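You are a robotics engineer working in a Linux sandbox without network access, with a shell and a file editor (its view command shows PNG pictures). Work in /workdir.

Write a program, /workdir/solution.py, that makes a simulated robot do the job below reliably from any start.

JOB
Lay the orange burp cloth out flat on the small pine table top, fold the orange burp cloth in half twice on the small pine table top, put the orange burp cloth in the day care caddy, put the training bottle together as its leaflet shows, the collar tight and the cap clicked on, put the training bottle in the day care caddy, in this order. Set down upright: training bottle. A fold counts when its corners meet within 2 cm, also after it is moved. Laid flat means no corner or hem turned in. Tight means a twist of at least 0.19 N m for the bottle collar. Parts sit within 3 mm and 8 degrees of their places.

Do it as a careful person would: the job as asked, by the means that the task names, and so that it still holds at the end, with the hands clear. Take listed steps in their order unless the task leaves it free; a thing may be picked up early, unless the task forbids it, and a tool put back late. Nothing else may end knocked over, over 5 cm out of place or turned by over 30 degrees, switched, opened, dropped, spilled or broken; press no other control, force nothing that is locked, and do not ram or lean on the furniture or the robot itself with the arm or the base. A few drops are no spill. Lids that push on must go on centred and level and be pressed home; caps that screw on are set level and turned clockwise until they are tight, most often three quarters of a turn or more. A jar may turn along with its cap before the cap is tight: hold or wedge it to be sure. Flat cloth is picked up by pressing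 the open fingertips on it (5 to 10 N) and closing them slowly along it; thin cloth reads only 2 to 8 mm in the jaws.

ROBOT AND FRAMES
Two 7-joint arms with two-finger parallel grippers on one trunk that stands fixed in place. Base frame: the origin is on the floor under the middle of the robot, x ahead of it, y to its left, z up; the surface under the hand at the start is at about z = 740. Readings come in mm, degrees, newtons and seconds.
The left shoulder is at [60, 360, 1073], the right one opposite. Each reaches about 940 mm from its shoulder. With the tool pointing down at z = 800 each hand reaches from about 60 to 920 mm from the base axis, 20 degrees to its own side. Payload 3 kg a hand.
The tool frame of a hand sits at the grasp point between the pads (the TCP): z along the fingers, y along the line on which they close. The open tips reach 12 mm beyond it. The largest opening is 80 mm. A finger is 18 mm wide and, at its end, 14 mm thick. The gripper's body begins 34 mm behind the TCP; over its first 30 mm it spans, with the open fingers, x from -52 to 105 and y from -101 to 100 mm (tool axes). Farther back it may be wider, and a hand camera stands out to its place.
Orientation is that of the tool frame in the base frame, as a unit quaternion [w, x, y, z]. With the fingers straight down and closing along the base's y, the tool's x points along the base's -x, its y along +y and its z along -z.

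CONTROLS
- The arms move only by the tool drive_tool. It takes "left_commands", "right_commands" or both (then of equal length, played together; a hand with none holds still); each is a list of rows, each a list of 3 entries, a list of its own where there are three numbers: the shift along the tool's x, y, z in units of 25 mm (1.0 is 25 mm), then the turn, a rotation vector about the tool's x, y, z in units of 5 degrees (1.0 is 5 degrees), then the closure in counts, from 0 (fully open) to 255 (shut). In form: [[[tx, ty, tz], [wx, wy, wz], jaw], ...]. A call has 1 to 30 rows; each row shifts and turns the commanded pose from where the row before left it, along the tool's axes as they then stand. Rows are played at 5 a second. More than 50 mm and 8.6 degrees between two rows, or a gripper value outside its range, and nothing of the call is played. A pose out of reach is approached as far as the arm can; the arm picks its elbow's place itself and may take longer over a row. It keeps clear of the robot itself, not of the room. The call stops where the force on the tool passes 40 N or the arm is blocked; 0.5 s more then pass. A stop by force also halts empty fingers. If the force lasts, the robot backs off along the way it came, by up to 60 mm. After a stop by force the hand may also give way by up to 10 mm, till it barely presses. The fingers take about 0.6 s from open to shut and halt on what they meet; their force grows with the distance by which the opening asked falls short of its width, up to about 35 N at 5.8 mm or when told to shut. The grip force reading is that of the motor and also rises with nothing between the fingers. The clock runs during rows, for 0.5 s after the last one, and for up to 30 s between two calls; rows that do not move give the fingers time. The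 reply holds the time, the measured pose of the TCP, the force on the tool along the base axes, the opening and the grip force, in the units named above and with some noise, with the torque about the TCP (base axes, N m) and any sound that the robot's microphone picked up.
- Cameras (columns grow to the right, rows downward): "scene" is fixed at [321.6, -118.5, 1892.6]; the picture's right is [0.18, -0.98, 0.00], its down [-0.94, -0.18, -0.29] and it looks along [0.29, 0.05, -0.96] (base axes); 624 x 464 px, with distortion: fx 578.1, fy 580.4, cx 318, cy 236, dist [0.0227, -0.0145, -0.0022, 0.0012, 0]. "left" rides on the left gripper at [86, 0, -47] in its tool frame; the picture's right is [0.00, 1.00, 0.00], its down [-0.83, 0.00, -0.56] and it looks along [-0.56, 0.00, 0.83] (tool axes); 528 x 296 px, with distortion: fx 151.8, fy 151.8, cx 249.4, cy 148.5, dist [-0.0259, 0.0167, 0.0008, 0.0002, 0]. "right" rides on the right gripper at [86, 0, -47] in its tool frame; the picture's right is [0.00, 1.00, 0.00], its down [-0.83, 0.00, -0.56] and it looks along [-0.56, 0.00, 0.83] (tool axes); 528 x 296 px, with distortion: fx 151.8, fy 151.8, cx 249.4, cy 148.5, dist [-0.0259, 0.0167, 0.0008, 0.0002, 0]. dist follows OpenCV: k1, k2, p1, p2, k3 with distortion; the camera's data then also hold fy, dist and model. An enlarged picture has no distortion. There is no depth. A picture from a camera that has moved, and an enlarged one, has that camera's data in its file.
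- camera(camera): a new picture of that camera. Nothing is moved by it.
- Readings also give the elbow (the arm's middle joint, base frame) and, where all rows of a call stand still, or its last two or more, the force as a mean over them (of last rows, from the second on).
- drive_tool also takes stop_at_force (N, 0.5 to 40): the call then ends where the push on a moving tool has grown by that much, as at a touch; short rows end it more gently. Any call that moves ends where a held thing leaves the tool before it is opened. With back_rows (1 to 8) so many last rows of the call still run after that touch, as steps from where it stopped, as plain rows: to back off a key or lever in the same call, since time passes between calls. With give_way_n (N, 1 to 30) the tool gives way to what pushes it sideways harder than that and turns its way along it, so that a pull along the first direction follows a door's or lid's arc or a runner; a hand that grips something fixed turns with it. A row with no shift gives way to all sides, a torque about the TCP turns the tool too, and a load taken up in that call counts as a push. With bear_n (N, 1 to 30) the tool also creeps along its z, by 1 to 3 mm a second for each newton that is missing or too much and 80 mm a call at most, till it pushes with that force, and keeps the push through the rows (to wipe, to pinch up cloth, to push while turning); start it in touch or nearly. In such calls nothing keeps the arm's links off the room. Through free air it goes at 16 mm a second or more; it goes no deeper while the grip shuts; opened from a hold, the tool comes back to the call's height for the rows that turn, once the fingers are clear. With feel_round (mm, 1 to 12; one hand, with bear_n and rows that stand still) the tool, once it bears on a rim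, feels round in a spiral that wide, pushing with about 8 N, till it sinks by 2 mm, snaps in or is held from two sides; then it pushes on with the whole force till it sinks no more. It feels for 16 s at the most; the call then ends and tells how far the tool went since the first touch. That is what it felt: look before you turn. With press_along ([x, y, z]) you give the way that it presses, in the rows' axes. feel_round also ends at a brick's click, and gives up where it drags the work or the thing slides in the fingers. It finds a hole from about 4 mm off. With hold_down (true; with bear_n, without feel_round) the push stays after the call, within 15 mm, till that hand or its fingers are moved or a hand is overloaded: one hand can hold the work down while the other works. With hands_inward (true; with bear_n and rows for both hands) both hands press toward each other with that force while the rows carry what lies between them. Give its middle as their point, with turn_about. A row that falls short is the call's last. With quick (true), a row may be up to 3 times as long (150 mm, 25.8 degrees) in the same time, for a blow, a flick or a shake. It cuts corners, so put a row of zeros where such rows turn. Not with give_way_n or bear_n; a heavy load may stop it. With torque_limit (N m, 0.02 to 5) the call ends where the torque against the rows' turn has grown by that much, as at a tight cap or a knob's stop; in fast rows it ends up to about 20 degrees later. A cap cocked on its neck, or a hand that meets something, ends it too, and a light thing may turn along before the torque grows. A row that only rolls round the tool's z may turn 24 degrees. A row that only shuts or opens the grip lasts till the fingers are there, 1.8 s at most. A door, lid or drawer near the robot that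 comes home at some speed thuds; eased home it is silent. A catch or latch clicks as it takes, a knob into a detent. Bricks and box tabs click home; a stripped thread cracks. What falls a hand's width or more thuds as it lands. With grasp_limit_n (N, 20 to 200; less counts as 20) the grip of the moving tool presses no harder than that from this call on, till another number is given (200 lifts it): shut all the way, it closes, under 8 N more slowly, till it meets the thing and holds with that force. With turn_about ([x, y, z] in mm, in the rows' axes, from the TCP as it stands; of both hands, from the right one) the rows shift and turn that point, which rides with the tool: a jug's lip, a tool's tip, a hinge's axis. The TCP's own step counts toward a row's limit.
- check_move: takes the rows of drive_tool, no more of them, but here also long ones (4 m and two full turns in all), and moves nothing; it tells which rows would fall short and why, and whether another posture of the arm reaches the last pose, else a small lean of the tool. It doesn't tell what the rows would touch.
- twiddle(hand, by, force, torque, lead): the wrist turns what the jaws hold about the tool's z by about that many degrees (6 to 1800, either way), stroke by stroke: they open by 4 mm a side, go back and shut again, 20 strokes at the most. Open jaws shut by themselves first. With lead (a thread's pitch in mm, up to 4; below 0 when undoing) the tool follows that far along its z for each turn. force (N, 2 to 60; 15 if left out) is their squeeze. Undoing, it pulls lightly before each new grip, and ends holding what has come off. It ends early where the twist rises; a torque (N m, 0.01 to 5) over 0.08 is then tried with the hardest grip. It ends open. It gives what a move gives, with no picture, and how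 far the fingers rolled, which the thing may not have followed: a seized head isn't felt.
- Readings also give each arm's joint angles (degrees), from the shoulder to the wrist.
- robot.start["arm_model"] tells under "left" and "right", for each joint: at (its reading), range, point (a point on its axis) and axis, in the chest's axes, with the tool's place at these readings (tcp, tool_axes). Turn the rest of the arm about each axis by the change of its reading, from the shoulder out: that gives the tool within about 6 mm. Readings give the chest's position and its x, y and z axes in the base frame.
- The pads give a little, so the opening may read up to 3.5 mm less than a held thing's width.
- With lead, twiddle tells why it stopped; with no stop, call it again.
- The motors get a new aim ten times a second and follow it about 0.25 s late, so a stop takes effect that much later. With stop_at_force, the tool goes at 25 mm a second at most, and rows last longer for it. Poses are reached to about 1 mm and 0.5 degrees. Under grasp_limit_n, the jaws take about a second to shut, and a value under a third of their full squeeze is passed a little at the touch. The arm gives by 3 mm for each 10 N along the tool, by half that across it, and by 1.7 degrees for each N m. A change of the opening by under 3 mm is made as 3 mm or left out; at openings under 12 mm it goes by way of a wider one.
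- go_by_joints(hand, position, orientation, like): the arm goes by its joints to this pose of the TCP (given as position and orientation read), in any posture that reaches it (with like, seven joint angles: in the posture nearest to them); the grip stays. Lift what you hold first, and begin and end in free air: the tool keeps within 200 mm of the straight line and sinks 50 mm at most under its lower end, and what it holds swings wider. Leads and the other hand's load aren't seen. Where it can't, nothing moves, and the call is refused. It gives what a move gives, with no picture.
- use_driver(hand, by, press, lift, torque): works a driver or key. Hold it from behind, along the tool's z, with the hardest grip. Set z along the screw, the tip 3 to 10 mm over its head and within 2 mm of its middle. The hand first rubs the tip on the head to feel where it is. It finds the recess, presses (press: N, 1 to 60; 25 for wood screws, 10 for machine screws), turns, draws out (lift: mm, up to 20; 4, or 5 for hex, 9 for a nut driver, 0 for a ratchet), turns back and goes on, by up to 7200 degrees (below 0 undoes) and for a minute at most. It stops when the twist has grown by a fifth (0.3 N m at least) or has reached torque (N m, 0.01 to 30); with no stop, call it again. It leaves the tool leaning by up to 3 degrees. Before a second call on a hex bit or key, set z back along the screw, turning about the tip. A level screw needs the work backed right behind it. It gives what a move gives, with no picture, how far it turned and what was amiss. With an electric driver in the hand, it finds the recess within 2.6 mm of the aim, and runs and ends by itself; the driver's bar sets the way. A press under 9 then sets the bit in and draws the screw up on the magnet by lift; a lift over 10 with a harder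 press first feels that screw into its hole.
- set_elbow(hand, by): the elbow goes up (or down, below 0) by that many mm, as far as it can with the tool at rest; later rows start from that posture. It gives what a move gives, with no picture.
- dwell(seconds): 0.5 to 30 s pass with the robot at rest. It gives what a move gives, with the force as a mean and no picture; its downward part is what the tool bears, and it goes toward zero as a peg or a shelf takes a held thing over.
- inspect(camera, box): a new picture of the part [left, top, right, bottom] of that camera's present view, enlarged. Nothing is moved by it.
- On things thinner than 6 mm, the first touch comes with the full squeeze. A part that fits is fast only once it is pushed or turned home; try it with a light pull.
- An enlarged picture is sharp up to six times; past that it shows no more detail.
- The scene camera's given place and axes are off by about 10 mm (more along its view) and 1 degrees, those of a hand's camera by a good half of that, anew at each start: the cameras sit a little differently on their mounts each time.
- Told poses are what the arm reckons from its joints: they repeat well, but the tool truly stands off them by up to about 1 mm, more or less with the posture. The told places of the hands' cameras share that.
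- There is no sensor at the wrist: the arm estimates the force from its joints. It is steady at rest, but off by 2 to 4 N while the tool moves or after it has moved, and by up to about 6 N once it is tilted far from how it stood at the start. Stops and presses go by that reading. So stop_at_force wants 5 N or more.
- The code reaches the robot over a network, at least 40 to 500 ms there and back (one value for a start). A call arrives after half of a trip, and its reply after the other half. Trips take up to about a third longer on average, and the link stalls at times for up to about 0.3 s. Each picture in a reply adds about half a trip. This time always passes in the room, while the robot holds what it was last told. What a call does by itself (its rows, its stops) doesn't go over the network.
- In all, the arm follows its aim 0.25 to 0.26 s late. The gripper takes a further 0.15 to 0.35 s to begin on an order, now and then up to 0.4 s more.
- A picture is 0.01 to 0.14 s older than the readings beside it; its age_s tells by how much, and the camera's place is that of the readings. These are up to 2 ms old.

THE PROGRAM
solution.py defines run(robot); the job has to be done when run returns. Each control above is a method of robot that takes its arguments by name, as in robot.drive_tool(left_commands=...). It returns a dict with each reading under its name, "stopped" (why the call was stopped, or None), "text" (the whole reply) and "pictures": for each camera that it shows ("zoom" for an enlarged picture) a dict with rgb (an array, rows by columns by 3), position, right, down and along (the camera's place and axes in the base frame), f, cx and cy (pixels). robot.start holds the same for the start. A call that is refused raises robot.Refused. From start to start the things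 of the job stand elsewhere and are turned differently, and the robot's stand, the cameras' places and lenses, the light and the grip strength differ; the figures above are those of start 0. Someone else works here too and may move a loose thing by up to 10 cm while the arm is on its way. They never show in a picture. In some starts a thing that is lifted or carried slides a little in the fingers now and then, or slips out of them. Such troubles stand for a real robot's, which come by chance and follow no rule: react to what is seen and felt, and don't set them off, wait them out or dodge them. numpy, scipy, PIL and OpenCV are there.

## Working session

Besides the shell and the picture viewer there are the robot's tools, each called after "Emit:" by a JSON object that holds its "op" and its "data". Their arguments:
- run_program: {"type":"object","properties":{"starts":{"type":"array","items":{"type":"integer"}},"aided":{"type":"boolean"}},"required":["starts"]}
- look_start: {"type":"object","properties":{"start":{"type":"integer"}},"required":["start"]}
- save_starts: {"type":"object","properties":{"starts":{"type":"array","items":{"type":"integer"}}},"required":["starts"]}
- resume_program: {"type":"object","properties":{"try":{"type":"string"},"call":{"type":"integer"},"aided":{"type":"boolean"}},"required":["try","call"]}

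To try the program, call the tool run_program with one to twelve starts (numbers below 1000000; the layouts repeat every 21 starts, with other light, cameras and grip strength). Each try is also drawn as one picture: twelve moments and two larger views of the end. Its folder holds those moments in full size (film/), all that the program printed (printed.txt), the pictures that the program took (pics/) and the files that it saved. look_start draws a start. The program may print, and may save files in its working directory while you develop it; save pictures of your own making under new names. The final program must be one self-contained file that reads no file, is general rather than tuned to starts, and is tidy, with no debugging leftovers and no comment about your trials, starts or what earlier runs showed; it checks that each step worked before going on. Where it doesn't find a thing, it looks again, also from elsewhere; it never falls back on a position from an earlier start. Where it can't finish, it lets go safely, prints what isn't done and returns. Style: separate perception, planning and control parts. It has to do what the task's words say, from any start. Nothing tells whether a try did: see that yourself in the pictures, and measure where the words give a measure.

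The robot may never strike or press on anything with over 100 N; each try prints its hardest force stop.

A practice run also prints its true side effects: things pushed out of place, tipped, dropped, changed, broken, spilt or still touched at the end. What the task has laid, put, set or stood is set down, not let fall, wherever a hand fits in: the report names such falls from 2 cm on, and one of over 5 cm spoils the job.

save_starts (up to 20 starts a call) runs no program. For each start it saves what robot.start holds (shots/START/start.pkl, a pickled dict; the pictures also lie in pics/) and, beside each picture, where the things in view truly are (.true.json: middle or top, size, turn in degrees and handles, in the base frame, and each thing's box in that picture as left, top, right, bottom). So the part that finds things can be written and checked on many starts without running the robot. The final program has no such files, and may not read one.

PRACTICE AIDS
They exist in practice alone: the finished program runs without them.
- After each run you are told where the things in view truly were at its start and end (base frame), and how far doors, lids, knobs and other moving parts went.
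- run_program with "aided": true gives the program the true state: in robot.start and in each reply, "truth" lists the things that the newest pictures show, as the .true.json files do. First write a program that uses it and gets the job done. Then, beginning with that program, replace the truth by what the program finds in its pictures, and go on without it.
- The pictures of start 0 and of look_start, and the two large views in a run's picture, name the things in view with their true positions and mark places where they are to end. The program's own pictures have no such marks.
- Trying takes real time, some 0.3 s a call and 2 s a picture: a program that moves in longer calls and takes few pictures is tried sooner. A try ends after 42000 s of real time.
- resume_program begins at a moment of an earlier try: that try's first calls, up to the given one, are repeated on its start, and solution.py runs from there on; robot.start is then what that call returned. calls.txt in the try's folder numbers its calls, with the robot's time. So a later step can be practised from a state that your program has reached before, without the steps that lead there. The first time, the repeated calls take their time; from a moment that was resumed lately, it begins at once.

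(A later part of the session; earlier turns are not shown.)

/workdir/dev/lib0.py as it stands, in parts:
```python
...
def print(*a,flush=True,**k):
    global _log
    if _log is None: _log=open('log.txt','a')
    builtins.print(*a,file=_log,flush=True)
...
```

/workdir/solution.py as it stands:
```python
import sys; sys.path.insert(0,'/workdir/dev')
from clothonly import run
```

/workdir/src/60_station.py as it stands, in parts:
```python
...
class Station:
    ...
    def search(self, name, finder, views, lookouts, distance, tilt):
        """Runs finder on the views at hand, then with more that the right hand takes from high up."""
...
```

```bash
cd /workdir; cat src/40_things.py; cat dev/f1stat.py; cat dev/use.sh; ls dev; cat dev/whole.py
```

```text
# ======================================================================================
# Perception: the things of the job
# ======================================================================================

TABLE_SIZE = np.array([720.0, 935.0])
CADDY_SIZE, CADDY_RIM_Z, CADDY_FLOOR_Z, CADDY_WALL = np.array([340.0, 210.0]), 800.0, 744.0, 4.0
LEAFLET_SIZE, LEAFLET_HEIGHT = np.array([192.0, 420.0]), 265.0
CLOTH_SIZE = np.array([272.0, 372.0])
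CADDY, PAPER = Colour(120, 22, 0.33, 0.8), Colour(112, 35, 0.18, 0.65)


@dataclass(frozen=True)
class Part:
    """A round part of the bottle. profile lists (radius, height) pairs; span is its farthest reach from its axis."""
    name: str
    colour: Colour
    profile: tuple
    span: float
    height: float


BOTTLE = Part("bottle", Colour(115, 30, 0.13, 0.42), ((32, 0), (32, 4), (28.8, 76), (20.7, 98)), 32, 98)
BAND = Part("name band", Colour(3, 25, 0.35), ((32.7, 0), (32.7, 18)), 33, 18)
RING = Part("handle ring", Colour(-141, 30, 0.25), ((30, 0), (30, 5)), 58, 34)
VENT = Part("air vent", Colour(130, 20, 0.6), ((16.5, 0), (20.5, 10), (20.5, 12), (11.5, 22)), 21, 22)
NIPPLE = Part("nipple", Colour(-70, 18, 0.19), ((20.5, 0), (20.5, 2.5), (5.7, 34)), 21, 37)
COLLAR = Part("collar", Colour(75, 20, 0.55), ((26.2, 0), (26.2, 18), (22.4, 24)), 27, 24)
CAP = Part("cap", Colour(66, 25, 0.22, 0.82), ((25.5, 0), (25.5, 12), (17, 43)), 27, 43)
PARTS = (BOTTLE, BAND, RING, VENT, NIPPLE, COLLAR, CAP)
SEAT_Z = {BAND: 744.0, RING: 818.0, VENT: 828.0, NIPPLE: 840.0, COLLAR: 825.5, CAP: 844.0}
WHOLE = Part("training bottle", BOTTLE.colour, ((32, 0), (33, 22), (30, 83), (26, 116), (17, 147)), 58, 147)


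@dataclass
class Box:
    """A level rectangle."""
    centre: np.ndarray
    size: np.ndarray
    yaw: float = 0.0

    def point(self, along, across):
        """The point at these fractions, from -1 to 1, of the half size."""
        return self.centre + turned(np.stack(np.broadcast_arrays(along, across), -1) * self.size / 2, self.yaw)

    def distance(self, xy):
        """How far points lie outside the rectangle; below 0 inside it."""
        beyond = np.abs(turned(np.asarray(xy) - self.centre, -self.yaw)) - self.size / 2
        return np.linalg.norm(np.maximum(beyond, 0), axis=-1) + np.minimum(beyond.max(-1), 0)

    @property
    def corners(self):
        return self.point(np.array([-1, 1, 1, -1]), np.array([-1, -1, 1, 1]))

    @property
    def low(self):
        return self.corners.min(0)

    @property
    def high(self):
        return self.corners.max(0)


def mean_of_seen(values, least, axis=-1):
    """The mean of the values that are not NaN; NaN where those are fewer than least."""
    seen = np.isfinite(values).sum(axis)
    return np.where(seen >= least, np.nansum(values, axis) / np.maximum(seen, 1), np.nan)


def top_view(views, images, grid, z=TABLE_Z):
    """The mean of the views' images over a grid; NaN where no view reaches."""
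    return mean_of_seen(np.array([view.sample(image, grid.xy, z) for view, image in zip(views, images)]), 1, axis=0)


def blurred(view, image, xy, z, millimetres):
    sigma = millimetres * view.focal[0] / np.linalg.norm(view.centre - [*xy, z])
    return cv2.GaussianBlur(image.astype(np.float32), (0, 0), max(sigma, 0.3))


def edge_contrast(view, image, points, normals, z, margin, lowest=BEYOND_FINGERS):
    """The mean drop of image across an outline of points (..., n, 2) with outward normals."""
    contrast = (view.sample(image, points - margin * normals, z, lowest)
                - view.sample(image, points + margin * normals, z, lowest))
    return mean_of_seen(contrast, 0.6 * points.shape[-2])


def find_step(profile, positions):
    """Where a profile rises most steeply, and by how much."""
    rise = np.nan_to_num(np.convolve(profile, [1, 1, 1, 0, -1, -1, -1], "same") / 3)
    rise[:3] = rise[-3:] = 0
    peak = rise.argmax()
    weights = np.maximum(rise - 0.5 * rise[peak], 0) * (np.abs(np.arange(len(rise)) - peak) < 4)
    return np.sum(weights * positions) / max(weights.sum(), 1e-9), rise[peak]


def find_table(views):
    """The pine top, from its front edge and its left edge."""
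    grid = Grid((120, -520), (1000, 620), 2.0)
    wood = top_view(views, [view.wooden for view in views], grid)
    middle = np.abs(grid.xy[0, :, 1]) < 280
    front, front_step = find_step(mean_of_seen(wood[:, middle], 40), grid.xy[:, 0, 0])
    near = (grid.xy[:, 0, 0] > front + 10) & (grid.xy[:, 0, 0] < front + 380)
    left, left_step = find_step(-mean_of_seen(wood[near][:, grid.xy[0, :, 1] > 150], 40, axis=0),
                                grid.xy[0, grid.xy[0, :, 1] > 150, 1])
    if min(front_step, left_step) < 0.3:
        return None
    return Box(np.array([front, left]) + TABLE_SIZE * [0.5, -0.5], TABLE_SIZE)


def find_front_edge(view, table, y):
    """The x of the table's front edge, from a close view of its bare stretches near y."""
    grid = Grid((table.low[0] - 20, y - 140), (table.low[0] + 20, y + 140), 0.8)
    covered = np.nan_to_num(view.sample(view.cloth, grid.xy)).max(0) > 0.5
    wood = view.sample(view.wooden, grid.xy)[:, ~ndimage.binary_dilation(covered, iterations=12)]
    edge, step = find_step(mean_of_seen(wood, 20), grid.xy[:, 0, 0])
    return edge if step > 0.3 else table.low[0]


def fit_box(views, images, start, outline, z, reach, swing):
    """Shifts and turns the rectangle start till the images drop along outline: (fractions, outward normals)."""
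    box, (fractions, normals) = start, outline
    for pitch, turn in ((8.0, 3.0), (2.0, 1.0), (0.7, 0.3)):
        grid, margin = Grid.around(box.centre, reach, pitch), max(pitch, 2.0)
        smooth = [blurred(view, image, box.centre, z, 0.6 * margin) for view, image in zip(views, images)]
        fits = []
        for yaw in box.yaw + np.arange(-swing, swing + turn / 2, turn):
            points = grid.xy[..., None, :] + turned(fractions * box.size / 2, yaw)
            scores = [edge_contrast(view, image, points, turned(normals, yaw), z, margin)
                      for view, image in zip(views, smooth)]
            fits.append((*grid.best(mean_of_seen(np.array(scores), (len(views) + 1) // 2, axis=0)), yaw))
        centre, score, yaw = max(fits, key=lambda fit: np.nan_to_num(fit[1]))
        box, reach, swing = Box(centre, box.size, yaw), 1.5 * pitch, turn
    return box if score > 0.2 else None


def sides(*spans):
    """The outline for fit_box from (outward normal, from, to) for each side that is to be used."""
    points = [np.array(normal) + np.outer(np.linspace(a, b, int(12 * (b - a)) + 2), np.abs(normal[::-1]))
              for normal, a, b in spans]
    return np.concatenate(points), np.concatenate([np.tile(s[0], (len(p), 1)) for s, p in zip(spans, points)])


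def find_caddy(views, table):
    images = [view.likeness(CADDY) for view in views]
    grid = Grid(table.low, table.high, 5.0)
    filled = ndimage.uniform_filter(np.nan_to_num(top_view(views, images, grid, CADDY_RIM_Z)), CADDY_SIZE // 5,
                                    mode="constant")
    start = Box(grid.best(np.where(grid.xy[..., 1] < table.centre[1] - 100, filled, 0))[0], CADDY_SIZE)
    outline = sides(((0, 1), -0.8, 0.8), ((0, -1), -0.8, 0.8), ((1, 0), -0.7, 0.7), ((-1, 0), -0.7, 0.7))
    return fit_box(views, images, start, outline, CADDY_RIM_Z, 56.0, 24.0)


def find_leaflet(views, table):
    """The footprint of the standing leaflet, from its lower front edge."""
    start = Box(table.centre + [200.0, 0.0], LEAFLET_SIZE)
    outline = sides(((-1, 0), -0.98, 0.98), ((0, 1), -0.95, -0.8), ((0, -1), -0.95, -0.8))
    return fit_box(views, [view.likeness(PAPER) for view in views], start, outline, TABLE_Z, 160.0, 21.0)


def outline_match(view, image, part, places, base_z, margin, lowest=BEYOND_FINGERS):
    """How well image draws the outline of a part that stands at base_z, for each of its places (..., 2)."""
    radii, heights = np.array(part.profile, float).T
    drop = view.centre[2] - base_z
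    gains = drop / np.maximum(drop - heights, 1.0)
    normals = heading(np.arange(0.0, 360.0, 15.0)).T
    offsets = places - view.centre[:2]
    outermost = (gains * ((offsets @ normals.T)[..., None] + radii)).argmax(-1)
    rim = view.centre[:2] + gains[outermost, None] * (offsets[..., None, :] + radii[outermost, None] * normals)
    return edge_contrast(view, image, rim, normals, base_z, margin, lowest)


def find_upright(views, marks, low, high, lowest=BEYOND_FINGERS, taken=()):
    """The axis of a stack of (part, base height) between low and high, away from taken places, and how well it fits."""
    layers = [(view, view.likeness(part.colour), part, z) for view in views for part, z in marks]
    grid = Grid(low, high, 4.0)
    for margin in (4.0, 1.5):
        middle = grid.xy.mean((0, 1))
        scores = [outline_match(view, blurred(view, image, middle, z, 0.6 * margin), part, grid.xy, z, margin, lowest)
                  for view, image, part, z in layers]
        scores = mean_of_seen(np.array(scores), (len(layers) + 1) // 2, axis=0)
        for place in taken:
            scores[np.linalg.norm(grid.xy - place, axis=2) < 18] = np.nan
        place, score = grid.best(scores)
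        grid = Grid.around(place, 5.0, 0.25)
    return place, np.nan_to_num(score)


def find_handles(views, place, base_z=TABLE_Z):
    """The direction of the ring's handles, as a bearing."""
    angles, scores = np.arange(0.0, 180.0, 2.0), []
    for view in views:
        image = blurred(view, view.likeness(RING.colour), place, base_z, 1.5)
        scores += [view.sample(image, place + radius * heading(angles).T, base_z + height)
                   for radius, height in ((36, 4), (-36, 4), (42, 6), (-42, 6))]
    return angles[np.nan_to_num(scores).sum(0).argmax()]


@dataclass
class Cloth:
    """The cloth as seen from above. Its corners run near right, far right, far left, near left."""
    outline: np.ndarray
    area: float
    box: Box
    corners: np.ndarray


def find_cloth(view, centre, half, places, z=TABLE_Z + 3):
    """The cloth, if all of it is in view within half of centre; places tells where parts of a like colour stand."""
    grid = Grid.around(centre, half, 1.0)
    likeness = view.sample(view.cloth, grid.xy, z)
    for part in {BAND, NIPPLE} & set(places):
        likeness[np.linalg.norm(grid.xy - places[part], axis=2) < part.span + 8] *= 0
    mask = cv2.morphologyEx((np.nan_to_num(likeness) > 0.5).astype(np.uint8), cv2.MORPH_OPEN, np.ones((3, 3)))
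    mask = cv2.morphologyEx(mask, cv2.MORPH_CLOSE, cv2.getStructuringElement(cv2.MORPH_ELLIPSE, (13, 13)))
    contours = cv2.findContours(mask, cv2.RETR_EXTERNAL, cv2.CHAIN_APPROX_NONE)[0]
    contour = max(contours, key=cv2.contourArea, default=None)
    if contour is None or cv2.contourArea(contour) < 0.1 * CLOTH_SIZE.prod():
        return None
    unseen = ndimage.binary_dilation(np.isnan(likeness), iterations=3, border_value=1)
    if unseen[contour[:, 0, 1], contour[:, 0, 0]].any():
        return None
    outline = grid.locate(contour)
    middle, size, angle = cv2.minAreaRect(outline.astype(np.float32))
    yaw = wrap(angle, period=90.0)
    box = Box(np.array(middle), np.array(size if abs(wrap(angle - yaw, period=180.0)) < 45 else size[::-1]), yaw)
    return Cloth(outline, cv2.contourArea(contour), box, find_corners(outline))


def find_corners(outline):
    """The ends of the longest diagonal and the points farthest from it on either side."""
    hull = cv2.convexHull(outline.astype(np.float32))[:, 0].astype(float)
    lengths = np.linalg.norm(hull[:, None] - hull, axis=2)
    first, second = hull[list(np.unravel_index(lengths.argmax(), lengths.shape))]
    aside = (hull - first) @ turned(second - first, 90.0)
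    corners = np.array([first, hull[aside.argmin()], second, hull[aside.argmax()]])
    offsets = corners - corners.mean(0)
    return np.roll(corners, -np.argmin([abs(wrap(bearing(o) + 135.0)) for o in offsets]), axis=0)


def find_hem(view, start, direction, width):
    """How far the cloth reaches from start in a direction, as a mean over a band of that width."""
    steps = np.arange(0.0, 150.0, 0.5)
    points = start + turned(np.stack(np.meshgrid(steps, np.arange(-width / 2, width / 2, 0.5)), -1), direction)
    covered = np.nan_to_num(view.sample(view.cloth, points, TABLE_Z + 2, WHOLE_PICTURE)) > 0.5
    return np.mean((ndimage.binary_opening(covered, iterations=2) * steps).max(1))


def cloth_has_moved(view, cloth, centre):
    """Whether the cloth's outline near centre differs from what it was."""
    grid = Grid.around(centre, 90.0, 3.0)
    seen = view.sample(view.cloth, grid.xy, TABLE_Z + 3)
    known = np.zeros(seen.shape, np.uint8)
    cv2.fillPoly(known, [np.round((cloth.outline - grid.low) / grid.pitch).astype(np.int32)[:, ::-1]], 1)
    missing = ndimage.binary_erosion(known, iterations=3, border_value=1) & (seen < 0.2)
    extra = ~ndimage.binary_dilation(known, iterations=8) & (seen > 0.8)
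    return ndimage.binary_opening(missing | extra, iterations=1).sum() * grid.pitch ** 2 > 500
import re,glob,json,sys,numpy as np
for d in sorted(glob.glob('/workdir/runs/*')):
    if d.split('/')[-1]<sys.argv[1]: continue
    try: L=open(d+'/steps.log').read().split('\n')
    except: continue
    last=None; H=[]; flat=None
    for l in L:
        m=re.search(r'TRUE (\S+) top (\d+)',l)
        if m: last=np.array(json.loads(m.group(1)))[:,:2]; top=int(m.group(2)); area=l.split('-> ')[1].split()[0]
        if ' pinch ' in l: flat=(last,top,area); H=[]
        if 'find_hem' in l and ' 16.00' in l: H.append((float(re.search(r'\[ *([\d.]+)',l).group(1)),float(l.split()[-1])))
        if len(H)==4 and m and flat:
            F=flat[0]; o=[]
            for k,(a,b),n in((0,(3,2),'L'),(2,(0,1),'R')):
                o.append('%s off%+5.1f len%d sum%d diff%+3d gap%+3d,%+3d'%(n,H[k][0]-(F[a,0]+F[b,0])/2,F[b,0]-F[a,0],H[k][1]+H[k+1][1],H[k+1][1]-H[k][1],*(last[b]-last[a])))
            print(d.split('/')[-1].ljust(13),flat[2],flat[1],*o,sep=' | '); H=[]
#!/bin/bash
# use.sh NAME: point solution.py at a dev module; use.sh final: build the self-contained file
if [ "$1" = final ]; then cat /workdir/src/*.py > /workdir/solution.py; else printf "import sys; sys.path.insert(0,'/workdir/dev')\nfrom $1 import run\n" > /workdir/solution.py; fi
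__pycache__
asm.py
bl.sh
cl.sh
clothonly.py
clothx.py
collect.py
devlib.py
e1.py
e2.py
e3.py
e4.py
e5.py
ed.py
elbow.py
emu.py
f1stat.py
f2.py
folds.sh
last.sh
layouts.py
lib0.py
mont.py
pic_at.py
plot.py
q.py
queue.json
quiet.txt
results.txt
sheet.py
show.sh
sp.sh
st.sh
t_arm.py
t_cal.py
t_col.py
t_pad.py
t_plan.py
t_prof.py
t_prof2.py
t_scene.py
t_top.py
t_true.py
t_w.py
use.sh
wall.py
whole.py
wrap.py
from wrap import *
import wrap
def keeping(cls,name,tag):
    fn=getattr(cls,name)
    def w(s,*a,**k):
        r=fn(s,*a,**k); keep(s.station,tag if not a else a[0].name.split()[-1]); return r
    setattr(cls,name,w)
def hooks():
    for c,n,t in((BottleWork,'clear_cloth_zone','cleared'),(ClothWork,'lay_flat','flat'),(ClothWork,'fold_once','fold1'),(ClothWork,'fold_again','fold2'),(ClothWork,'pack','packed'),(BottleWork,'fit',''),(BottleWork,'assemble','assembled')): keeping(c,n,t)
def run(robot):
    R=setup(robot); hooks(); K.run(R)
```

```bash
cd /workdir; cat > dev/f1rel.py <<'E'
import re,glob,json,sys,numpy as np
for d in sorted(glob.glob('/workdir/runs/*')):
    if d.split('/')[-1]<sys.argv[1]: continue
    try: L=open(d+'/steps.log').read().split('\n')
    except: continue
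    last=None; H=[]; flat=None
    for l in L:
        m=re.search(r'(\[\[\S+\]\]) TRUE (\S+) top (\d+)',l)
        if m:
            seen=np.array(json.loads(m.group(1))); last=np.array(json.loads(m.group(2)))[:,:2]
            if H and flat:
                F,S=flat; o=[]
                for k,(a,b),n in((0,(3,2),'L'),(2,(0,1),'R')):
                    if k>=len(H): continue
                    s=H[k][1]+H[k+1][1]; ls=np.linalg.norm(S[b]-S[a])
                    o.append('%s len%d seen%d sum%d rel%+5.1f diff%+3d gap%+4d,%+3d'%(n,np.linalg.norm(F[b]-F[a]),ls,s,s-ls,H[k+1][1]-H[k][1],*(last[b]-last[a])))
                print(d.split('/')[-1].ljust(13),*o,sep=' | '); H=[]
        if ' pinch ' in l and last is not None: flat=(last,seen); H=[]
        if 'find_hem' in l and ' 16.00' in l: H.append((float(re.search(r'\[ *([\d.]+)',l).group(1)),float(l.split()[-1])))
E
python dev/f1rel.py 095; sed -n 155,172p runs/111_start228/calls.log | cut -c1-420; grep -n "" runs/111_start228/steps.log | sed -n 1,60p | cut -c1-260
```

```text
100_start212  | L len275 seen272 sum235 rel-36.1 diff+10 gap +10, +2 | R len272 seen269 sum232 rel-36.8 diff +7 gap  +1, +0
100_start215  | L len280 seen274 sum231 rel-42.2 diff +4 gap  +6, +0 | R len270 seen266 sum233 rel-32.7 diff +7 gap  +4, -1
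100_start220  | L len278 seen273 sum233 rel-39.6 diff +6 gap  +5, +0 | R len272 seen268 sum233 rel-34.1 diff +6 gap  +2, -1
100_start230  | L len279 seen272 sum234 rel-37.7 diff+11 gap  +9, +2 | R len275 seen271 sum230 rel-40.8 diff +5 gap  +3, -1
103_start228  | L len279 seen273 sum222 rel-50.7 diff+20 gap+272,+11
103_start228  | L len272 seen266 sum230 rel-35.5 diff +8 gap  +5, +2 | R len273 seen269 sum231 rel-37.3 diff +6 gap +35, +1
104_start212  | L len274 seen270 sum226 rel-43.2 diff+28 gap+267, -1
104_start212  | L len270 seen266 sum234 rel-31.3 diff+11 gap  +3, +2 | R len273 seen269 sum231 rel-37.1 diff +6 gap  +3, -1
104_start228  | L len279 seen273 sum232 rel-40.4 diff +8 gap  +3, -1 | R len269 seen266 sum234 rel-31.7 diff+12 gap +15, -6
108_start228  | L len279 seen272 sum233 rel-39.0 diff +8 gap  +5, +1 | R len269 seen266 sum231 rel-34.1 diff +8 gap  +3, -3
109_start211  | L len279 seen272 sum236 rel-36.0 diff+15 gap -15, +5 | R len272 seen268 sum234 rel-34.0 diff +4 gap  +0, -3
109_start213  | L len275 seen268 sum236 rel-31.9 diff+10 gap  +9, +2 | R len273 seen269 sum232 rel-36.3 diff +4 gap  +1, +0
109_start216  | L len271 seen266 sum233 rel-32.6 diff+21 gap+258, -7
109_start216  | L len270 seen264 sum232 rel-31.4 diff+20 gap -25, -7 | R len275 seen270 sum234 rel-35.8 diff +5 gap  +8, -6
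109_start217  | L len275 seen272 sum226 rel-46.0 diff +7 gap +15,+11 | R len273 seen270 sum235 rel-34.6 diff +5 gap  +4, +7
110_start214  | L len276 seen270 sum234 rel-35.7 diff +5 gap  +8, +0 | R len276 seen271 sum232 rel-39.1 diff +7 gap  +3, +0
111_start214  | L len275 seen271 sum234 rel-36.8 diff +6 gap  +7, +1 | R len275 seen270 sum232 rel-37.7 diff +5 gap  +4, +0
111_start216  | L len276 seen270 sum231 rel-38.3 diff +3 gap  +5, -1 | R len273 seen268 sum230 rel-37.5 diff +5 gap  +5, -2
111_start218  | L len273 seen268 sum225 rel-42.7 diff -4 gap+277, -3
111_start218  | L len276 seen270 sum225 rel-44.8 diff -4 gap+278,-11
111_start218  | L len279 seen272 sum224 rel-47.6 diff -2 gap+278, -5
111_start218  | L len278 seen274 sum225 rel-48.3 diff -4 gap+279, +0
111_start218  | L len279 seen274 sum225 rel-48.1 diff -5 gap+279, +7
111_start228  | L len279 seen274 sum231 rel-42.3 diff +7 gap  +4, +0 | R len266 seen264 sum231 rel-32.8 diff +6 gap  +4, -2
115 191.4 drive_tool  l[3] [609.9, 97.6, 850.6] F[-1.3, -0.7, 0.0] Tz-0.22 w0.0 g32.6 E[284, 318, 1306] ["left joints allow a turn about the tool's z of: [180.0, -220.0]"]
116 None camera {'camera': 'left'} 
117 None camera {'camera': 'right'} 
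118 193.9 drive_tool  l[3] [609.8, 99.0, 787.9] F[-1.0, -1.0, -0.3] Tz-0.04 w0.0 g32.6 E[312, 310, 1274] r[3] [335.5, -152.1, 791.1] F[0.1, 0.7, -0.5] Tz0.12 w0.0 g32.1 E[166, -270, 1367] J[43, 11, -4, 157, -28, 26, -25] ["left joints allow a turn about the tool's z of: [180.0, -220.0]", "right joints allow a turn about the tool's z of: [210.0, -190.0]"]
119 195.5 drive_tool  l[3] [609.0, 98.5, 765.6] F[-0.1, 0.3, 0.9] Tz-0.05 w0.0 g32.7 E[322, 305, 1261] r[3] [336.6, -150.4, 767.6] F[-0.9, -0.8, -0.7] Tz0.13 w0.0 g32.3 E[185, -252, 1355] J[44, 16, -6, 155, -31, 22, -22] ["left joints allow a turn about the tool's z of: [180.0, -220.0]", "right joints allow a turn about the tool's z of: [210.0, -200.0]"]
120 198.5 drive_tool {'stop_at_force': 5.0} l[19] [609.8, 98.2, 753.8] F[-1.6, 0.1, 1.8] Tz-0.09 w0.0 g32.6 E[327, 303, 1253] ["left joints allow a turn about the tool's z of: [180.0, -220.0]", "stopped in row 11 (left hand): the force on the tool changed by as much as was asked; the commanded pose now lies on the row's lin"]
121 201.4 drive_tool {'stop_at_force': 5.0} r[20] [336.1, -151.0, 756.1] F[-0.8, -0.7, -0.7] Tz0.05 w0.0 g32.6 E[194, -244, 1347] J[44, 18, -6, 154, -32, 20, -21] ["right joints allow a turn about the tool's z of: [210.0, -200.0]", "stopped in row 10 (right hand): the force on the tool changed by as much as was asked; the commanded pose now lies on the row's li"]
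# press 0.00 -> True
122 203.5 drive_tool {'bear_n': 5} l[2] [610.0, 98.1, 753.8] F[-1.3, -0.7, 1.1] Tz-0.18 w0.0 g32.2 E[327, 303, 1253] r[2] [336.0, -150.9, 756.0] F[-0.7, 0.7, 0.7] Tz-0.1 w0.0 g32.5 E[194, -244, 1347] J[44, 18, -6, 154, -32, 20, -21] ["left joints allow a turn about the tool's z of: [180.0, -220.0]", "right joints allow a turn about the tool's z of: [210.0, -200.0]", 'stopped in row 2 (right hand): the force on the to
123 207.4 drive_tool {'bear_n': 5} l[15] [612.3, 98.7, 753.5] F[-2.8, -0.8, 4.2] Tz-0.16 w0.0 g32.7 E[326, 302, 1252] r[15] [373.9, -227.1, 755.9] F[0.9, 2.1, 3.9] Tz0.06 w0.0 g32.5 E[209, -268, 1347] J[38, 18, -14, 156, -40, 16, -27] ["left joints allow a turn about the tool's z of: [180.0, -220.0]", "right joints allow a turn about the tool's z of: [220.0, -200.0]"]
124 208.7 drive_tool  l[2] [611.4, 100.2, 760.9] F[-1.3, -0.6, -1.3] Tz-0.21 w0.0 g33.0 E[324, 307, 1256] r[2] [373.9, -227.7, 765.6] F[0.1, 1.0, -0.8] Tz0.1 w0.0 g32.3 E[202, -276, 1354] J[37, 16, -14, 157, -39, 18, -28] ["left joints allow a turn about the tool's z of: [180.0, -220.0]", "right joints allow a turn about the tool's z of: [220.0, -190.0]"]
125 210.3 drive_tool  l[3] [612.4, 98.2, 850.9] F[-1.1, -0.9, -1.0] Tz-0.27 w0.0 g32.9 E[286, 316, 1303] r[3] [372.8, -226.4, 852.3] F[-0.5, 0.1, -1.9] Tz-0.04 w0.0 g32.2 E[117, -336, 1393] J[36, -4, -10, 161, -29, 33, -39] ["left joints allow a turn about the tool's z of: [180.0, -220.0]", "right joints allow a turn about the tool's z of: [150.0, -170.0]"]
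126 211.8 drive_tool  l[3] [612.4, 97.8, 949.5] F[-0.7, -0.2, -1.8] Tz-0.15 w0.0 g32.9 E[242, 323, 1342] ["left joints allow a turn about the tool's z of: [180.0, -180.0]"]
127 214.5 drive_tool  l[9] [398.0, 378.2, 950.0] F[-0.7, -0.2, 0.5] Tz-0.34 w0.0 g32.7 E[-2, 328, 1392] ["left joints allow a turn about the tool's z of: [160.0, -260.0]"]
128 216.1 drive_tool  l[4] [400.5, 379.1, 1090.9] F[-1.1, -1.3, -0.7] Tz-0.22 w0.0 g31.9 E[-70, 315, 1368] ["left joints allow a turn about the tool's z of: [170.0, -270.0]"]
129 217.6 drive_tool  r[3] [373.5, -226.4, 950.9] F[0.4, 0.4, -0.3] Tz0.11 w80.0 g0.0 E[36, -392, 1397] J[37, -21, -9, 159, -22, 52, -46] ["right joints allow a turn about the tool's z of: [230.0, -190.0]"]
130 221.4 drive_tool  r[15] [555.0, -65.1, 949.1] F[1.0, 0.2, -0.9] Tz-0.19 w80.0 g0.1 E[231, -249, 1328] J[37, 24, -11, 102, 14, 75, 21] ["right joints allow a turn about the tool's z of: [100.0, -240.0]"]
131 222.9 drive_tool  r[3] [553.5, -64.4, 1044.8] F[1.1, -0.8, -0.5] Tz-0.24 w80.0 g0.0 E[209, -268, 1348] J[36, 18, -10, 96, 13, 86, 23] ["right joints allow a turn about the tool's z of: [100.0, -240.0]"]
1:14 find_table (. . . . . . . .) -> Box[610.9 -82.7][720. 935.]0.0
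2:16 find_leaflet Box[610.9 -82.7][720. 935.]0.0 -> Box[ 796.  -151.6][192. 420.]-6.1
3:22 find_caddy Box[610.9 -82.7][720. 935.]0.0 -> Box[ 468.7 -397.4][340. 210.]-0.1
4:31 find_upright ((bottle 740.00)) [ 250.9 -300.2] [910.9 394.8] -> ([541.6 210.5] 0.59) (err [ 0.6 -0.5] tz 740.00 tilt 0)
5:31 find_upright ((name band 740.00)) [ 250.9 -300.2] [910.9 394.8] -> ([766.4 263.3] 0.66) (err [ 1.4 -0.7] tz 740.00 tilt 0)
6:31 find_upright ((handle ring 740.00)) [ 250.9 -300.2] [910.9 394.8] -> ([308.4 288.5] 0.75) (err [ 0.4 -0.5] tz 740.00 tilt 0)
7:31 find_handles [308.4 288.5] 740.00 -> 74.00 (73.00 (740.00 764.00))
8:31 find_upright ((air vent 740.00)) [ 250.9 -300.2] [910.9 394.8] -> ([415.6 146.8] 0.55) (err [ 0.6 -0.2] tz 740.00 tilt 0)
9:31 find_upright ((nipple 740.00)) [ 250.9 -300.2] [910.9 394.8] -> ([642.9 162. ] 0.61) (err [ 0.9 -1. ] tz 740.00 tilt 0)
10:31 find_upright ((collar 740.00)) [ 250.9 -300.2] [910.9 394.8] -> ([314.4 157.5] 0.63) (err [-0.6 -0.5] tz 740.00 tilt 0)
11:31 find_upright ((cap 740.00)) [ 250.9 -300.2] [910.9 394.8] -> ([794.1 165.8] 0.65) (err [ 1.1 -0.2] tz 740.00 tilt 0)
12:35 find_upright ((bottle 740.00)) [521.6 190.5] [562.6 231.5] -> ([541.4 210.3] 0.78) (err [ 0.4 -0.7] tz 740.00 tilt 0)
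13:35 hover_over left bottle (0 7 -7 14 -14 20 -20 27 34) -> [541.4 210.3 832.  -92.2  -0.   -0. ]
14:39 take left bottle -> [541.4 210.3 832.  -92.2  -0.   -0. ]
15:39 plan_parking bottle -> [545.9 269.8]
16:45 set_down bottle [545.9 269.8] 0.00 166.24 -> None
17:46 find_upright ((bottle 740.00)) [525.9 249.8] [566.9 290.8] -> ([547.1 269.5] 0.76) (err [ 0.1 -0.5] tz 740.00 tilt 0)
18:46 shift bottle -> None
19:49 find_upright ((collar 740.00)) [294.4 137.5] [335.4 178.5] -> ([314.4 157.8] 0.78) (err [-0.6 -0.2] tz 740.00 tilt 0)
20:49 hover_over left collar (0 7 -7 14 -14 20 -20 27 34) -> [ 314.4  157.8  762.  -123.5   -0.    -0. ]
21:53 take left collar -> [ 314.4  157.8  762.  -123.5   -0.    -0. ]
22:53 plan_parking collar -> [425.9 339.8]
23:59 set_down collar [425.9 339.8] 0.00 197.52 -> None
24:60 find_upright ((collar 740.00)) [405.9 319.8] [446.9 360.8] -> ([427.1 339. ] 0.79) (err [1.1 0. ] tz 740.00 tilt 0)
25:60 shift collar -> None
26:64 find_upright ((air vent 740.00)) [395.6 126.8] [436.6 167.8] -> ([416.1 146.8] 0.85) (err [ 1.1 -0.2] tz 740.00 tilt 0)
27:64 hover_over left air vent (0 7 -7 14 -14 20 -20 27 34) -> [416.1 146.8 767.  -75.9   0.   -0. ]
28:68 take left air vent -> [416.1 146.8 767.  -75.9   0.   -0. ]
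29:68 plan_parking air vent -> [415.9 169.8]
30:74 set_down air vent [415.9 169.8] 0.00 149.95 -> None
31:75 find_upright ((air vent 740.00)) [395.9 149.8] [436.9 190.8] -> ([416.9 170.3] 0.85) (err [-0.1  0.3] tz 740.00 tilt 0)
32:75 shift air vent -> None
33:78 clear_cloth_zone -> None
34:78 KEEP cleared 78
35:82 find_cloth [610.9 -82.7] [440.  467.5] -> 0.591 Box[413.5 -74.7][360.6 246.2]-16.3 [[322,-169],[554,-233],[504,27],[273,86]] TRUE [[318,-171,741],[557,-235,745],[509,31,741],[269,91,742]] top 776 0.6 gaps [247, 247, 435]
36:83 find_cloth [413.5 -74.7] [232.5 193.6] -> 0.599 Box[413.6 -73.9][362.5 249.7]-15.8 [[320,-169],[556,-232],[507,29],[272,89]] TRUE [[318,-171,741],[557,-235,745],[509,31,741],[269,91,742]] top 776 0.6 gaps [247, 247, 435]
37:93 press 0.00 -> True
38:104 find_cloth [492.2 -64.1] [181. 231.] -> None TRUE [[311,-172,741],[563,-251,741],[632,120,741],[366,170,741]] top 755 0.93 gaps [264, 271, 465]
39:107 find_cloth [610.9 -82.7] [440.  467.5] -> 0.892 Box[468.2 -40.6][271.1 374.9]-10.0 [[317,-170],[560,-246],[628,111],[370,164]] TRUE [[311,-172,741],[563,-251,741],[632,120,741],[366,170,741]] top 755 0.93 gaps [264, 271, 465]
40:108 find_cloth [468.2 -40.6] [191.1 233.1] -> 0.913 Box[467.9 -40.4][276.3 372.6]-11.0 [[315,-171],[562,-248],[630,117],[369,167]] TRUE [[311,-172,741],[563,-251,741],[632,120,741],[366,170,741]] top 755 0.93 gaps [264, 271, 465]
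41:121 press 0.00 -> True
42:132 find_cloth [492.2 -64.1] [181. 231.] -> 0.960 Box[490.6 -59.2][276.2 375.9]-0.9 [[356,-244],[620,-248],[630,118],[356,123]] TRUE [[356,-247,741],[622,-250,741],[632,120,741],[353,125,741]] top 750 0.96 gaps [266, 279, 462]
43:132 lay_flat -> None
44:132 KEEP flat 132
45:144 press 48.00 -> True
46:146 pinch 48.00 -> True
47:147 find_hem [490.4  90.6] 179.12 16.00 -> 111.97
48:147 find_hem [490.4  90.6] -0.88 16.00 -> 119.77
49:147 pinched_evenly left -> True
50:148 find_hem [ 486.4 -216.8] 179.12 16.00 -> 112.33
51:148 find_hem [ 486.4 -216.8] -0.88 16.00 -> 118.94
52:148 pinched_evenly right -> True
53:166 find_cloth [500.6 -59.2] [113. 231.] -> 0.495 Box[505.4 -56.7][141.6 383.5]-0.2 [[443,-248],[575,-248],[575,135],[442,125]] TRUE [[439,-249,741],[443,-251,741],[444,126,741],[440,126,741]] top 756 0.52 gaps [4, 4, 377]
54:166 fold_once -> None
55:166 KEEP fold1 166
56:173 press 78.00 -> True
57:184 find_cloth [ 428.6 -110. ] [236.7 115.8] -> None TRUE [[608,-196,741],[611,-192,741],[242,-115,741],[241,-122,741]] top 756 0.5 gaps [5, 7, 377]
58:188 find_cloth [610.9 -82.7] [440.  467.5] -> None TRUE [[608,-196,741],[611,-192,741],[242,-115,741],[241,-122,741]] top 756 0.5 gaps [5, 7, 377]
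59:191 find_cloth [610.9 -82.7] [440.  467.5] -> 0.483 Box[432.9 -97.8][379.1 147.6]-12.1 [[244,-126],[606,-192],[622,-64],[267,7]] TRUE [[608,-196,741],[611,-192,741],[242,-115,741],[241,-122,741]] top 756 0.5 gaps [5, 7, 377]
60:192 find_cloth [432.9 -97.8] [225.8 137. ] -> 0.490 Box[435.3 -98. ][377.  147.8]-11.9 [[244,-125],[608,-192],[624,-63],[267,10]] TRUE [[608,-196,741],[611,-192,741],[242,-115,741],[241,-122,741]] top 756 0.5 gaps [5, 7, 377]
```

```bash
cd /workdir; sed -n 163p runs/111_start228/calls.log; grep -n "^122 " runs/111_start228/calls.txt | cut -c1-1500; ls runs/111_start228 runs/111_start218; ls runs/111_start218/pics | head -50; grep -c . runs/111_start228/steps.log; sed -n 60,100p runs/111_start228/steps.log | cut -c1-260
```

```text
122 203.5 drive_tool {'bear_n': 5} l[2] [610.0, 98.1, 753.8] F[-1.3, -0.7, 1.1] Tz-0.18 w0.0 g32.2 E[327, 303, 1253] r[2] [336.0, -150.9, 756.0] F[-0.7, 0.7, 0.7] Tz-0.1 w0.0 g32.5 E[194, -244, 1347] J[44, 18, -6, 154, -32, 20, -21] ["left joints allow a turn about the tool's z of: [180.0, -220.0]", "right joints allow a turn about the tool's z of: [210.0, -200.0]", 'stopped in row 2 (right hand): the force on the tool passed its limit at 60 N (the readings are from after the stop); the commande']
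122:122 203.5 s drive_tool
runs/111_start218:
calls.log
calls.txt
film
film.png
moves.pk
pics
printed.txt
solution.py
state_cleared.pk
state_flat.pk
steps.log

runs/111_start228:
calls.log
calls.txt
film
film.png
moves.pk
pics
printed.txt
solution.py
state_cleared.pk
state_flat.pk
state_fold1.pk
state_fold2.pk
state_packed.pk
steps.log
000_left.json
000_left.png
000_right.json
000_right.png
000_scene.json
000_scene.png
003_left.json
003_left.png
004_right.json
004_right.png
007_left.json
007_left.png
008_right.json
008_right.png
010_left.json
010_left.png
011_right.json
011_right.png
014_left.json
014_left.png
015_right.json
015_right.png
019_right.json
019_right.png
025_right.json
025_right.png
033_zoom.json
033_zoom.png
036_zoom.json
036_zoom.png
042_zoom.json
042_zoom.png
055_zoom.json
055_zoom.png
063_right.json
063_right.png
064_zoom.json
064_zoom.png
073_left.json
073_left.png
091_zoom.json
091_zoom.png
094_right.json
094_right.png
095_zoom.json
095_zoom.png
105_left.json
105_left.png
106_right.json
106_right.png
102
192 find_cloth [432.9 -97.8] [225.8 137. ] -> 0.490 Box[435.3 -98. ][377.  147.8]-11.9 [[244,-125],[608,-192],[624,-63],[267,10]] TRUE [[608,-196,741],[611,-192,741],[242,-115,741],[241,-122,741]] top 756 0.5 gaps [5, 7, 377]
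197 find_front_edge Box[610.9 -82.7][720. 935.]0.0 -97.96 -> 249.67 (true 250.00)
197 find_hem [309.7 -98. ] 180.00 100.00 -> 54.03
203 press 78.00 -> True
212 find_cloth [ 415.3 -110. ] [233.5 118.9] -> 0.496 Box[ 414.1 -109.4][385.5 146.9]-5.2 [[233,-160],[601,-185],[608,-54],[229,-19]] TRUE [[602,-188,741],[605,-185,741],[232,-152,732],[230,-159,740]] top 756 0.51 gaps [4, 11, 376]
216 find_front_edge Box[609.7 -82.7][720. 935.]0.0 -109.38 -> 249.52 (true 250.00)
216 find_hem [ 309.5 -109.4] 180.00 100.00 -> 77.90
222 press 78.00 -> True
230 find_cloth [ 418. -110.] [237.8 118.4] -> 0.496 Box[ 414.3 -111.6][384.6 143.7]-2.6 [[240,-173],[602,-183],[608,-50],[225,-33]] TRUE [[603,-185,741],[606,-183,741],[236,-166,740],[238,-173,741]] top 756 0.49 gaps [4, 7, 370]
234 find_front_edge Box[609.5 -82.7][720. 935.]0.0 -111.63 -> 249.88 (true 250.00)
234 find_hem [ 309.9 -111.6] 180.00 100.00 -> 75.54
240 press 78.00 -> True
249 find_cloth [ 415.8 -110. ] [237.3 116.8] -> 0.496 Box[ 414.3 -111.3][384.4 142.9]-1.9 [[239,-175],[603,-181],[607,-48],[224,-36]] TRUE [[605,-182,741],[607,-181,741],[238,-168,740],[239,-175,741]] top 756 0.51 gaps [2, 7, 369]
253 find_front_edge Box[609.9 -82.7][720. 935.]0.0 -111.27 -> 249.81 (true 250.00)
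253 find_hem [ 309.8 -111.3] 180.00 100.00 -> 75.64
253 turn_to_edge 90.00 14.00 -> 15.64
256 can_follow right ([ 238.  -118.8  847.8   90.   -25.     0. ] [ 238.  -118.8  767.8   90.   -25.     0. ] [ 242.  -118.8  751.9   90.   -25.     0. ] [ 254.  -118.8  743.9   90.   -25.     0. ] [ 270.  -118.8  739.    90.   -25.     0. ] [ 273.  -118.8  76
258 can_follow right ([ 239.4 -118.8  846.1   90.   -22.     0. ] [ 239.4 -118.8  766.1   90.   -22.     0. ] [ 243.4 -118.8  752.4   90.   -22.     0. ] [ 255.4 -118.8  745.4   90.   -22.     0. ] [ 271.4 -118.8  741.1   90.   -22.     0. ] [ 274.4 -118.8  76
260 can_follow right ([ 240.7 -118.8  844.4   90.   -19.     0. ] [ 240.7 -118.8  764.4   90.   -19.     0. ] [ 244.7 -118.8  752.8   90.   -19.     0. ] [ 256.7 -118.8  746.9   90.   -19.     0. ] [ 272.7 -118.8  743.3   90.   -19.     0. ] [ 275.7 -118.8  75
263 scoop 249.81 -118.83 -> [ 257.3 -118.8  745. ]
273 find_cloth [ 510.5 -112.8] [138. 113.] -> 0.257 Box[ 512.  -114.3][193. 147.]0.0 [[419,-183],[600,-184],[608,-49],[419,-42]] TRUE [[604,-181,741],[606,-180,741],[600,-177,743],[602,-184,742]] top 755 0.27 gaps [2, 7, 7]
273 fold_again -> None
273 KEEP fold2 273
278 find_caddy Box[609.8 -82.7][720. 935.]0.0 -> Box[ 468.3 -398.1][340. 210.]-0.4
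286 press 78.00 -> True
299 find_cloth [ 326.8 -110. ] [141.5 118.5] -> 0.259 Box[ 322.9 -112.3][196.2 146.3]-3.3 [[223,-170],[412,-188],[422,-48],[239,-36]] TRUE [[238,-38,738],[235,-39,737],[242,-43,743],[240,-35,741]] top 753 0.26 gaps [3, 8, 10]
302 find_front_edge Box[609.8 -82.7][720. 935.]0.0 -112.33 -> 250.12 (true 250.00)
302 find_hem [ 310.1 -112.3] 180.00 100.00 -> 79.84
308 press 78.00 -> True
316 find_cloth [ 323.3 -110. ] [143.1 118.2] -> 0.259 Box[ 322.9 -110.3][196.8 145.4]-0.3 [[226,-173],[416,-181],[418,-40],[237,-37]] TRUE [[234,-40,739],[232,-41,734],[238,-45,743],[236,-38,741]] top 754 0.27 gaps [5, 8, 12]
319 find_front_edge Box[610.1 -82.7][720. 935.]0.0 -110.33 -> 250.00 (true 250.00)
319 find_hem [ 310.  -110.3] 180.00 100.00 -> 80.52
319 turn_to_edge 180.00 19.50 -> 20.52
322 can_follow right ([238.2 -89.2 847.8  90.  -25.    0. ] [238.2 -89.2 767.8  90.  -25.    0. ] [242.2 -89.2 751.9  90.  -25.    0. ] [254.2 -89.2 743.9  90.  -25.    0. ] [270.2 -89.2 739.   90.  -25.    0. ] [273.2 -89.2 762.8  90.  -25.    0. ] [277.2 -89
324 can_follow right ([239.6 -89.2 846.1  90.  -22.    0. ] [239.6 -89.2 766.1  90.  -22.    0. ] [243.6 -89.2 752.4  90.  -22.    0. ] [255.6 -89.2 745.4  90.  -22.    0. ] [271.6 -89.2 741.1  90.  -22.    0. ] [274.6 -89.2 761.1  90.  -22.    0. ] [278.6 -89
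326 can_follow right ([240.9 -89.2 844.4  90.  -19.    0. ] [240.9 -89.2 764.4  90.  -19.    0. ] [244.9 -89.2 752.8  90.  -19.    0. ] [256.9 -89.2 746.9  90.  -19.    0. ] [272.9 -89.2 743.3  90.  -19.    0. ] [275.9 -89.2 759.4  90.  -19.    0. ] [279.9 -89
329 scoop 250.00 -89.16 -> [257.5 -89.2 745. ]
342 find_cloth [ 468.3 -398.1] [180. 115.] 750.00 -> 0.254 Box[ 489.7 -398.4][192.3 144.2]0.8 [[396,-467],[582,-469],[581,-328],[397,-333]] TRUE [[397,-332,746],[396,-332,745],[405,-336,748],[401,-329,746]] top 758 0.27 gaps [1, 8, 10]
342 pack -> None
342 KEEP packed 342
342 ! assemble CLOTH OK
```

```bash
cd /workdir; for d in runs/09[5-9]_* runs/1*; do [ -f $d/calls.log ] && grep -H "passed its limit" $d/calls.log | sed -E 's/\["left joints[^]]*\]", //; s/"(right|left) joints allow[^]]*\]",//g' | cut -c1-400; done; cat dev/results.txt | tail -30
```

```text
runs/103_start228/calls.log:94 161.5 drive_tool {'bear_n': 5} l[26] [488.2, 7.5, 753.8] F[-0.7, 0.0, 1.1] Tz-0.17 w0.0 g32.1 E[278, 238, 1282] r[26] [339.6, -149.7, 755.4] F[-2.7, -0.1, 11.9] Tz0.16 w0.0 g32.3 E[65, -130, 1305]  'stopped in row 2 (right hand): the force on the tool passed its limit at 57 N (the readings are from after the stop); the commande']
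runs/103_start228/calls.log:141 252.3 drive_tool {'bear_n': 5} l[2] [613.5, 96.9, 754.0] F[-0.5, 0.2, 0.2] Tz-0.06 w0.0 g32.3 E[326, 298, 1252] r[2] [375.0, -217.2, 755.8] F[-0.3, 0.9, 0.0] Tz0.07 w0.0 g30.9 E[134, -161, 1320]  'stopped in row 1 (right hand): the force on the tool passed its limit at 52 N (the readings are from after the stop); the commande']
runs/103_start228/calls.log:161 292.0 drive_tool {'bear_n': 5} l[2] [614.0, 97.6, 753.8] F[-2.3, -0.7, 1.2] Tz-0.31 w0.0 g32.6 E[327, 301, 1251] r[2] [376.7, -218.7, 756.1] F[0.3, -0.3, -0.6] Tz0.14 w0.0 g32.8 E[150, -178, 1329]  'stopped in row 2 (right hand): the force on the tool passed its limit at 66 N (the readings are from after the stop); the commande']
runs/109_start213/calls.log:392 619.6 drive_tool {'grasp_limit_n': 20} l[3] [515.8, 177.5, 772.7] F[0.8, 1.6, -0.5] Tz0.13 w15.2 g0.1 E[263, 300, 1322] 'stopped in row 1 (left hand): the force on the tool passed its limit at 40 N (the readings are from after the stop); the commanded']
runs/109_start214/calls.log:35 54.9 drive_tool {'grasp_limit_n': 20} l[3] [440.5, 165.1, 774.7] F[-0.2, 0.8, 2.4] Tz-0.14 w10.3 g19.3 E[226, 282, 1341] 'stopped in row 1 (left hand): the force on the tool passed its limit at 40 N (the readings are from after the stop); the commanded']
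runs/110_start214/calls.log:299 505.8 drive_tool {'grasp_limit_n': 200} r[10] [424.4, -87.8, 763.7] F[-2.6, -0.3, -1.0] Tz-0.07 w67.0 g2.4 E[228, -229, 1320] J[42, 26, -10, 137, -107, 9, 48] [ 'stopped in row 2 (right hand): the force on the tool passed its limit at 50 N (the readings are from after the stop); the commande']
runs/110_start218/calls.log:72 112.2 drive_tool  l[15] [689.5, 7.7, 1089.4] F[0.7, -0.6, -0.4] Tz0.06 w0.0 g7.3 E[220, 255, 1337] ['left hand out of reach, approached as far as the arm can: row 14 (row 14: the arm would meet the other arm; short by 6.0 mm and 1.',  'stopped in row 14 (right hand): the force on the tool passed its limit at 40 N (the readings are from after the stop) (hand on the']
runs/110_start218/calls.log:# ! press 0.00 a hand did not get where it was sent (stopped in row 14 (right hand): the force on the tool passed its limit at 40 N (the readings are from after the stop) (hand on the other arm); the commanded pose is now the measured one)
runs/110_start218/calls.log:# ! lay_flat a hand did not get where it was sent (stopped in row 14 (right hand): the force on the tool passed its limit at 40 N (the readings are from after the stop) (hand on the other arm); the commanded pose is now the measured one)
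runs/111_start228/calls.log:122 203.5 drive_tool {'bear_n': 5} l[2] [610.0, 98.1, 753.8] F[-1.3, -0.7, 1.1] Tz-0.18 w0.0 g32.2 E[327, 303, 1253] r[2] [336.0, -150.9, 756.0] F[-0.7, 0.7, 0.7] Tz-0.1 w0.0 g32.5 E[194, -244, 1347] J[44, 18, -6, 154, -32, 20, -21]  'stopped in row 2 (right hand): the force on the tool passed its limit at 60 N (the readings are from after the stop); the commande']
097 held (32.00 -151.00 87.00) [471.8  -7.2 856.6  59.9] -0.11 -0.08 (-3.60 5.90 29.50)
097 0 (32.00 -167.00 87.00) [472.8  -8.3 856.6  44. ] 0.10 0.06 (-1.80 1.40 29.60)
097 1 (31.00 177.00 87.00) [473.4  -8.6 856.5  28.2] -0.01 -0.07 (-3.90 2.10 31.20)
097 2 (31.00 162.00 86.00) [474.1  -8.9 856.4  12.3] -0.04 -0.04 (-1.60 0.40 30.90)
097 3 (31.00 145.00 86.00) [474.1  -9.  856.3  -3.8] 0.12 0.10 (-0.30 0.10 28.70)
097 4 (30.00 129.00 86.00) [474.2  -9.  856.2 -19.9] 0.12 0.09 (-0.40 -0.80 28.80)
097 5 (30.00 114.00 85.00) [474.1  -9.  856.1 -35.7] 0.05 0.02 (-0.50 0.40 31.80)
097 6 (30.00 98.00 85.00) [474.   -9.1 855.7 -51.6] 0.13 0.05 (-0.30 -0.80 29.40)
097 7 (28.00 81.00 83.00) [474.   -9.1 855.6 -67.4] 0.31 0.05 (-1.40 1.20 31.90)
097 8 (23.00 66.00 77.00) [473.5  -9.8 855.7 -83.4] 0.37 0.22 (-1.90 -0.90 31.20)
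097 9 (7.00 50.00 62.00) [472.8  -9.9 855.8 -99.4] 0.38 0.34 (-2.60 1.30 32.90)
097 10 (-9.00 34.00 46.00) [ 472.6   -9.4  855.8 -115.3] 0.47 0.41 (-3.80 -0.10 29.80)
097 11 (-25.00 18.00 30.00) [ 472.4   -9.1  855.5 -131.4] 0.48 0.48 (-2.40 1.60 30.90)
097 12 (-41.00 2.00 14.00) [ 471.8   -9.5  855.6 -147.2] 0.37 0.30 (-3.30 -0.80 30.20)
097 13 (-57.00 -14.00 -2.00) [ 472.1   -9.1  855.6 -163.2] 0.27 0.22 (-2.40 -0.10 30.50)
097 {'name': 'bottle collar', 'centre': [472.0, -9.0, 837.0], 'size': [54.0, 54.0, 24.0], 'yaw': -14.0, 'tilt': 0, 'foot_top_z': [825.0, 850.0]}
```

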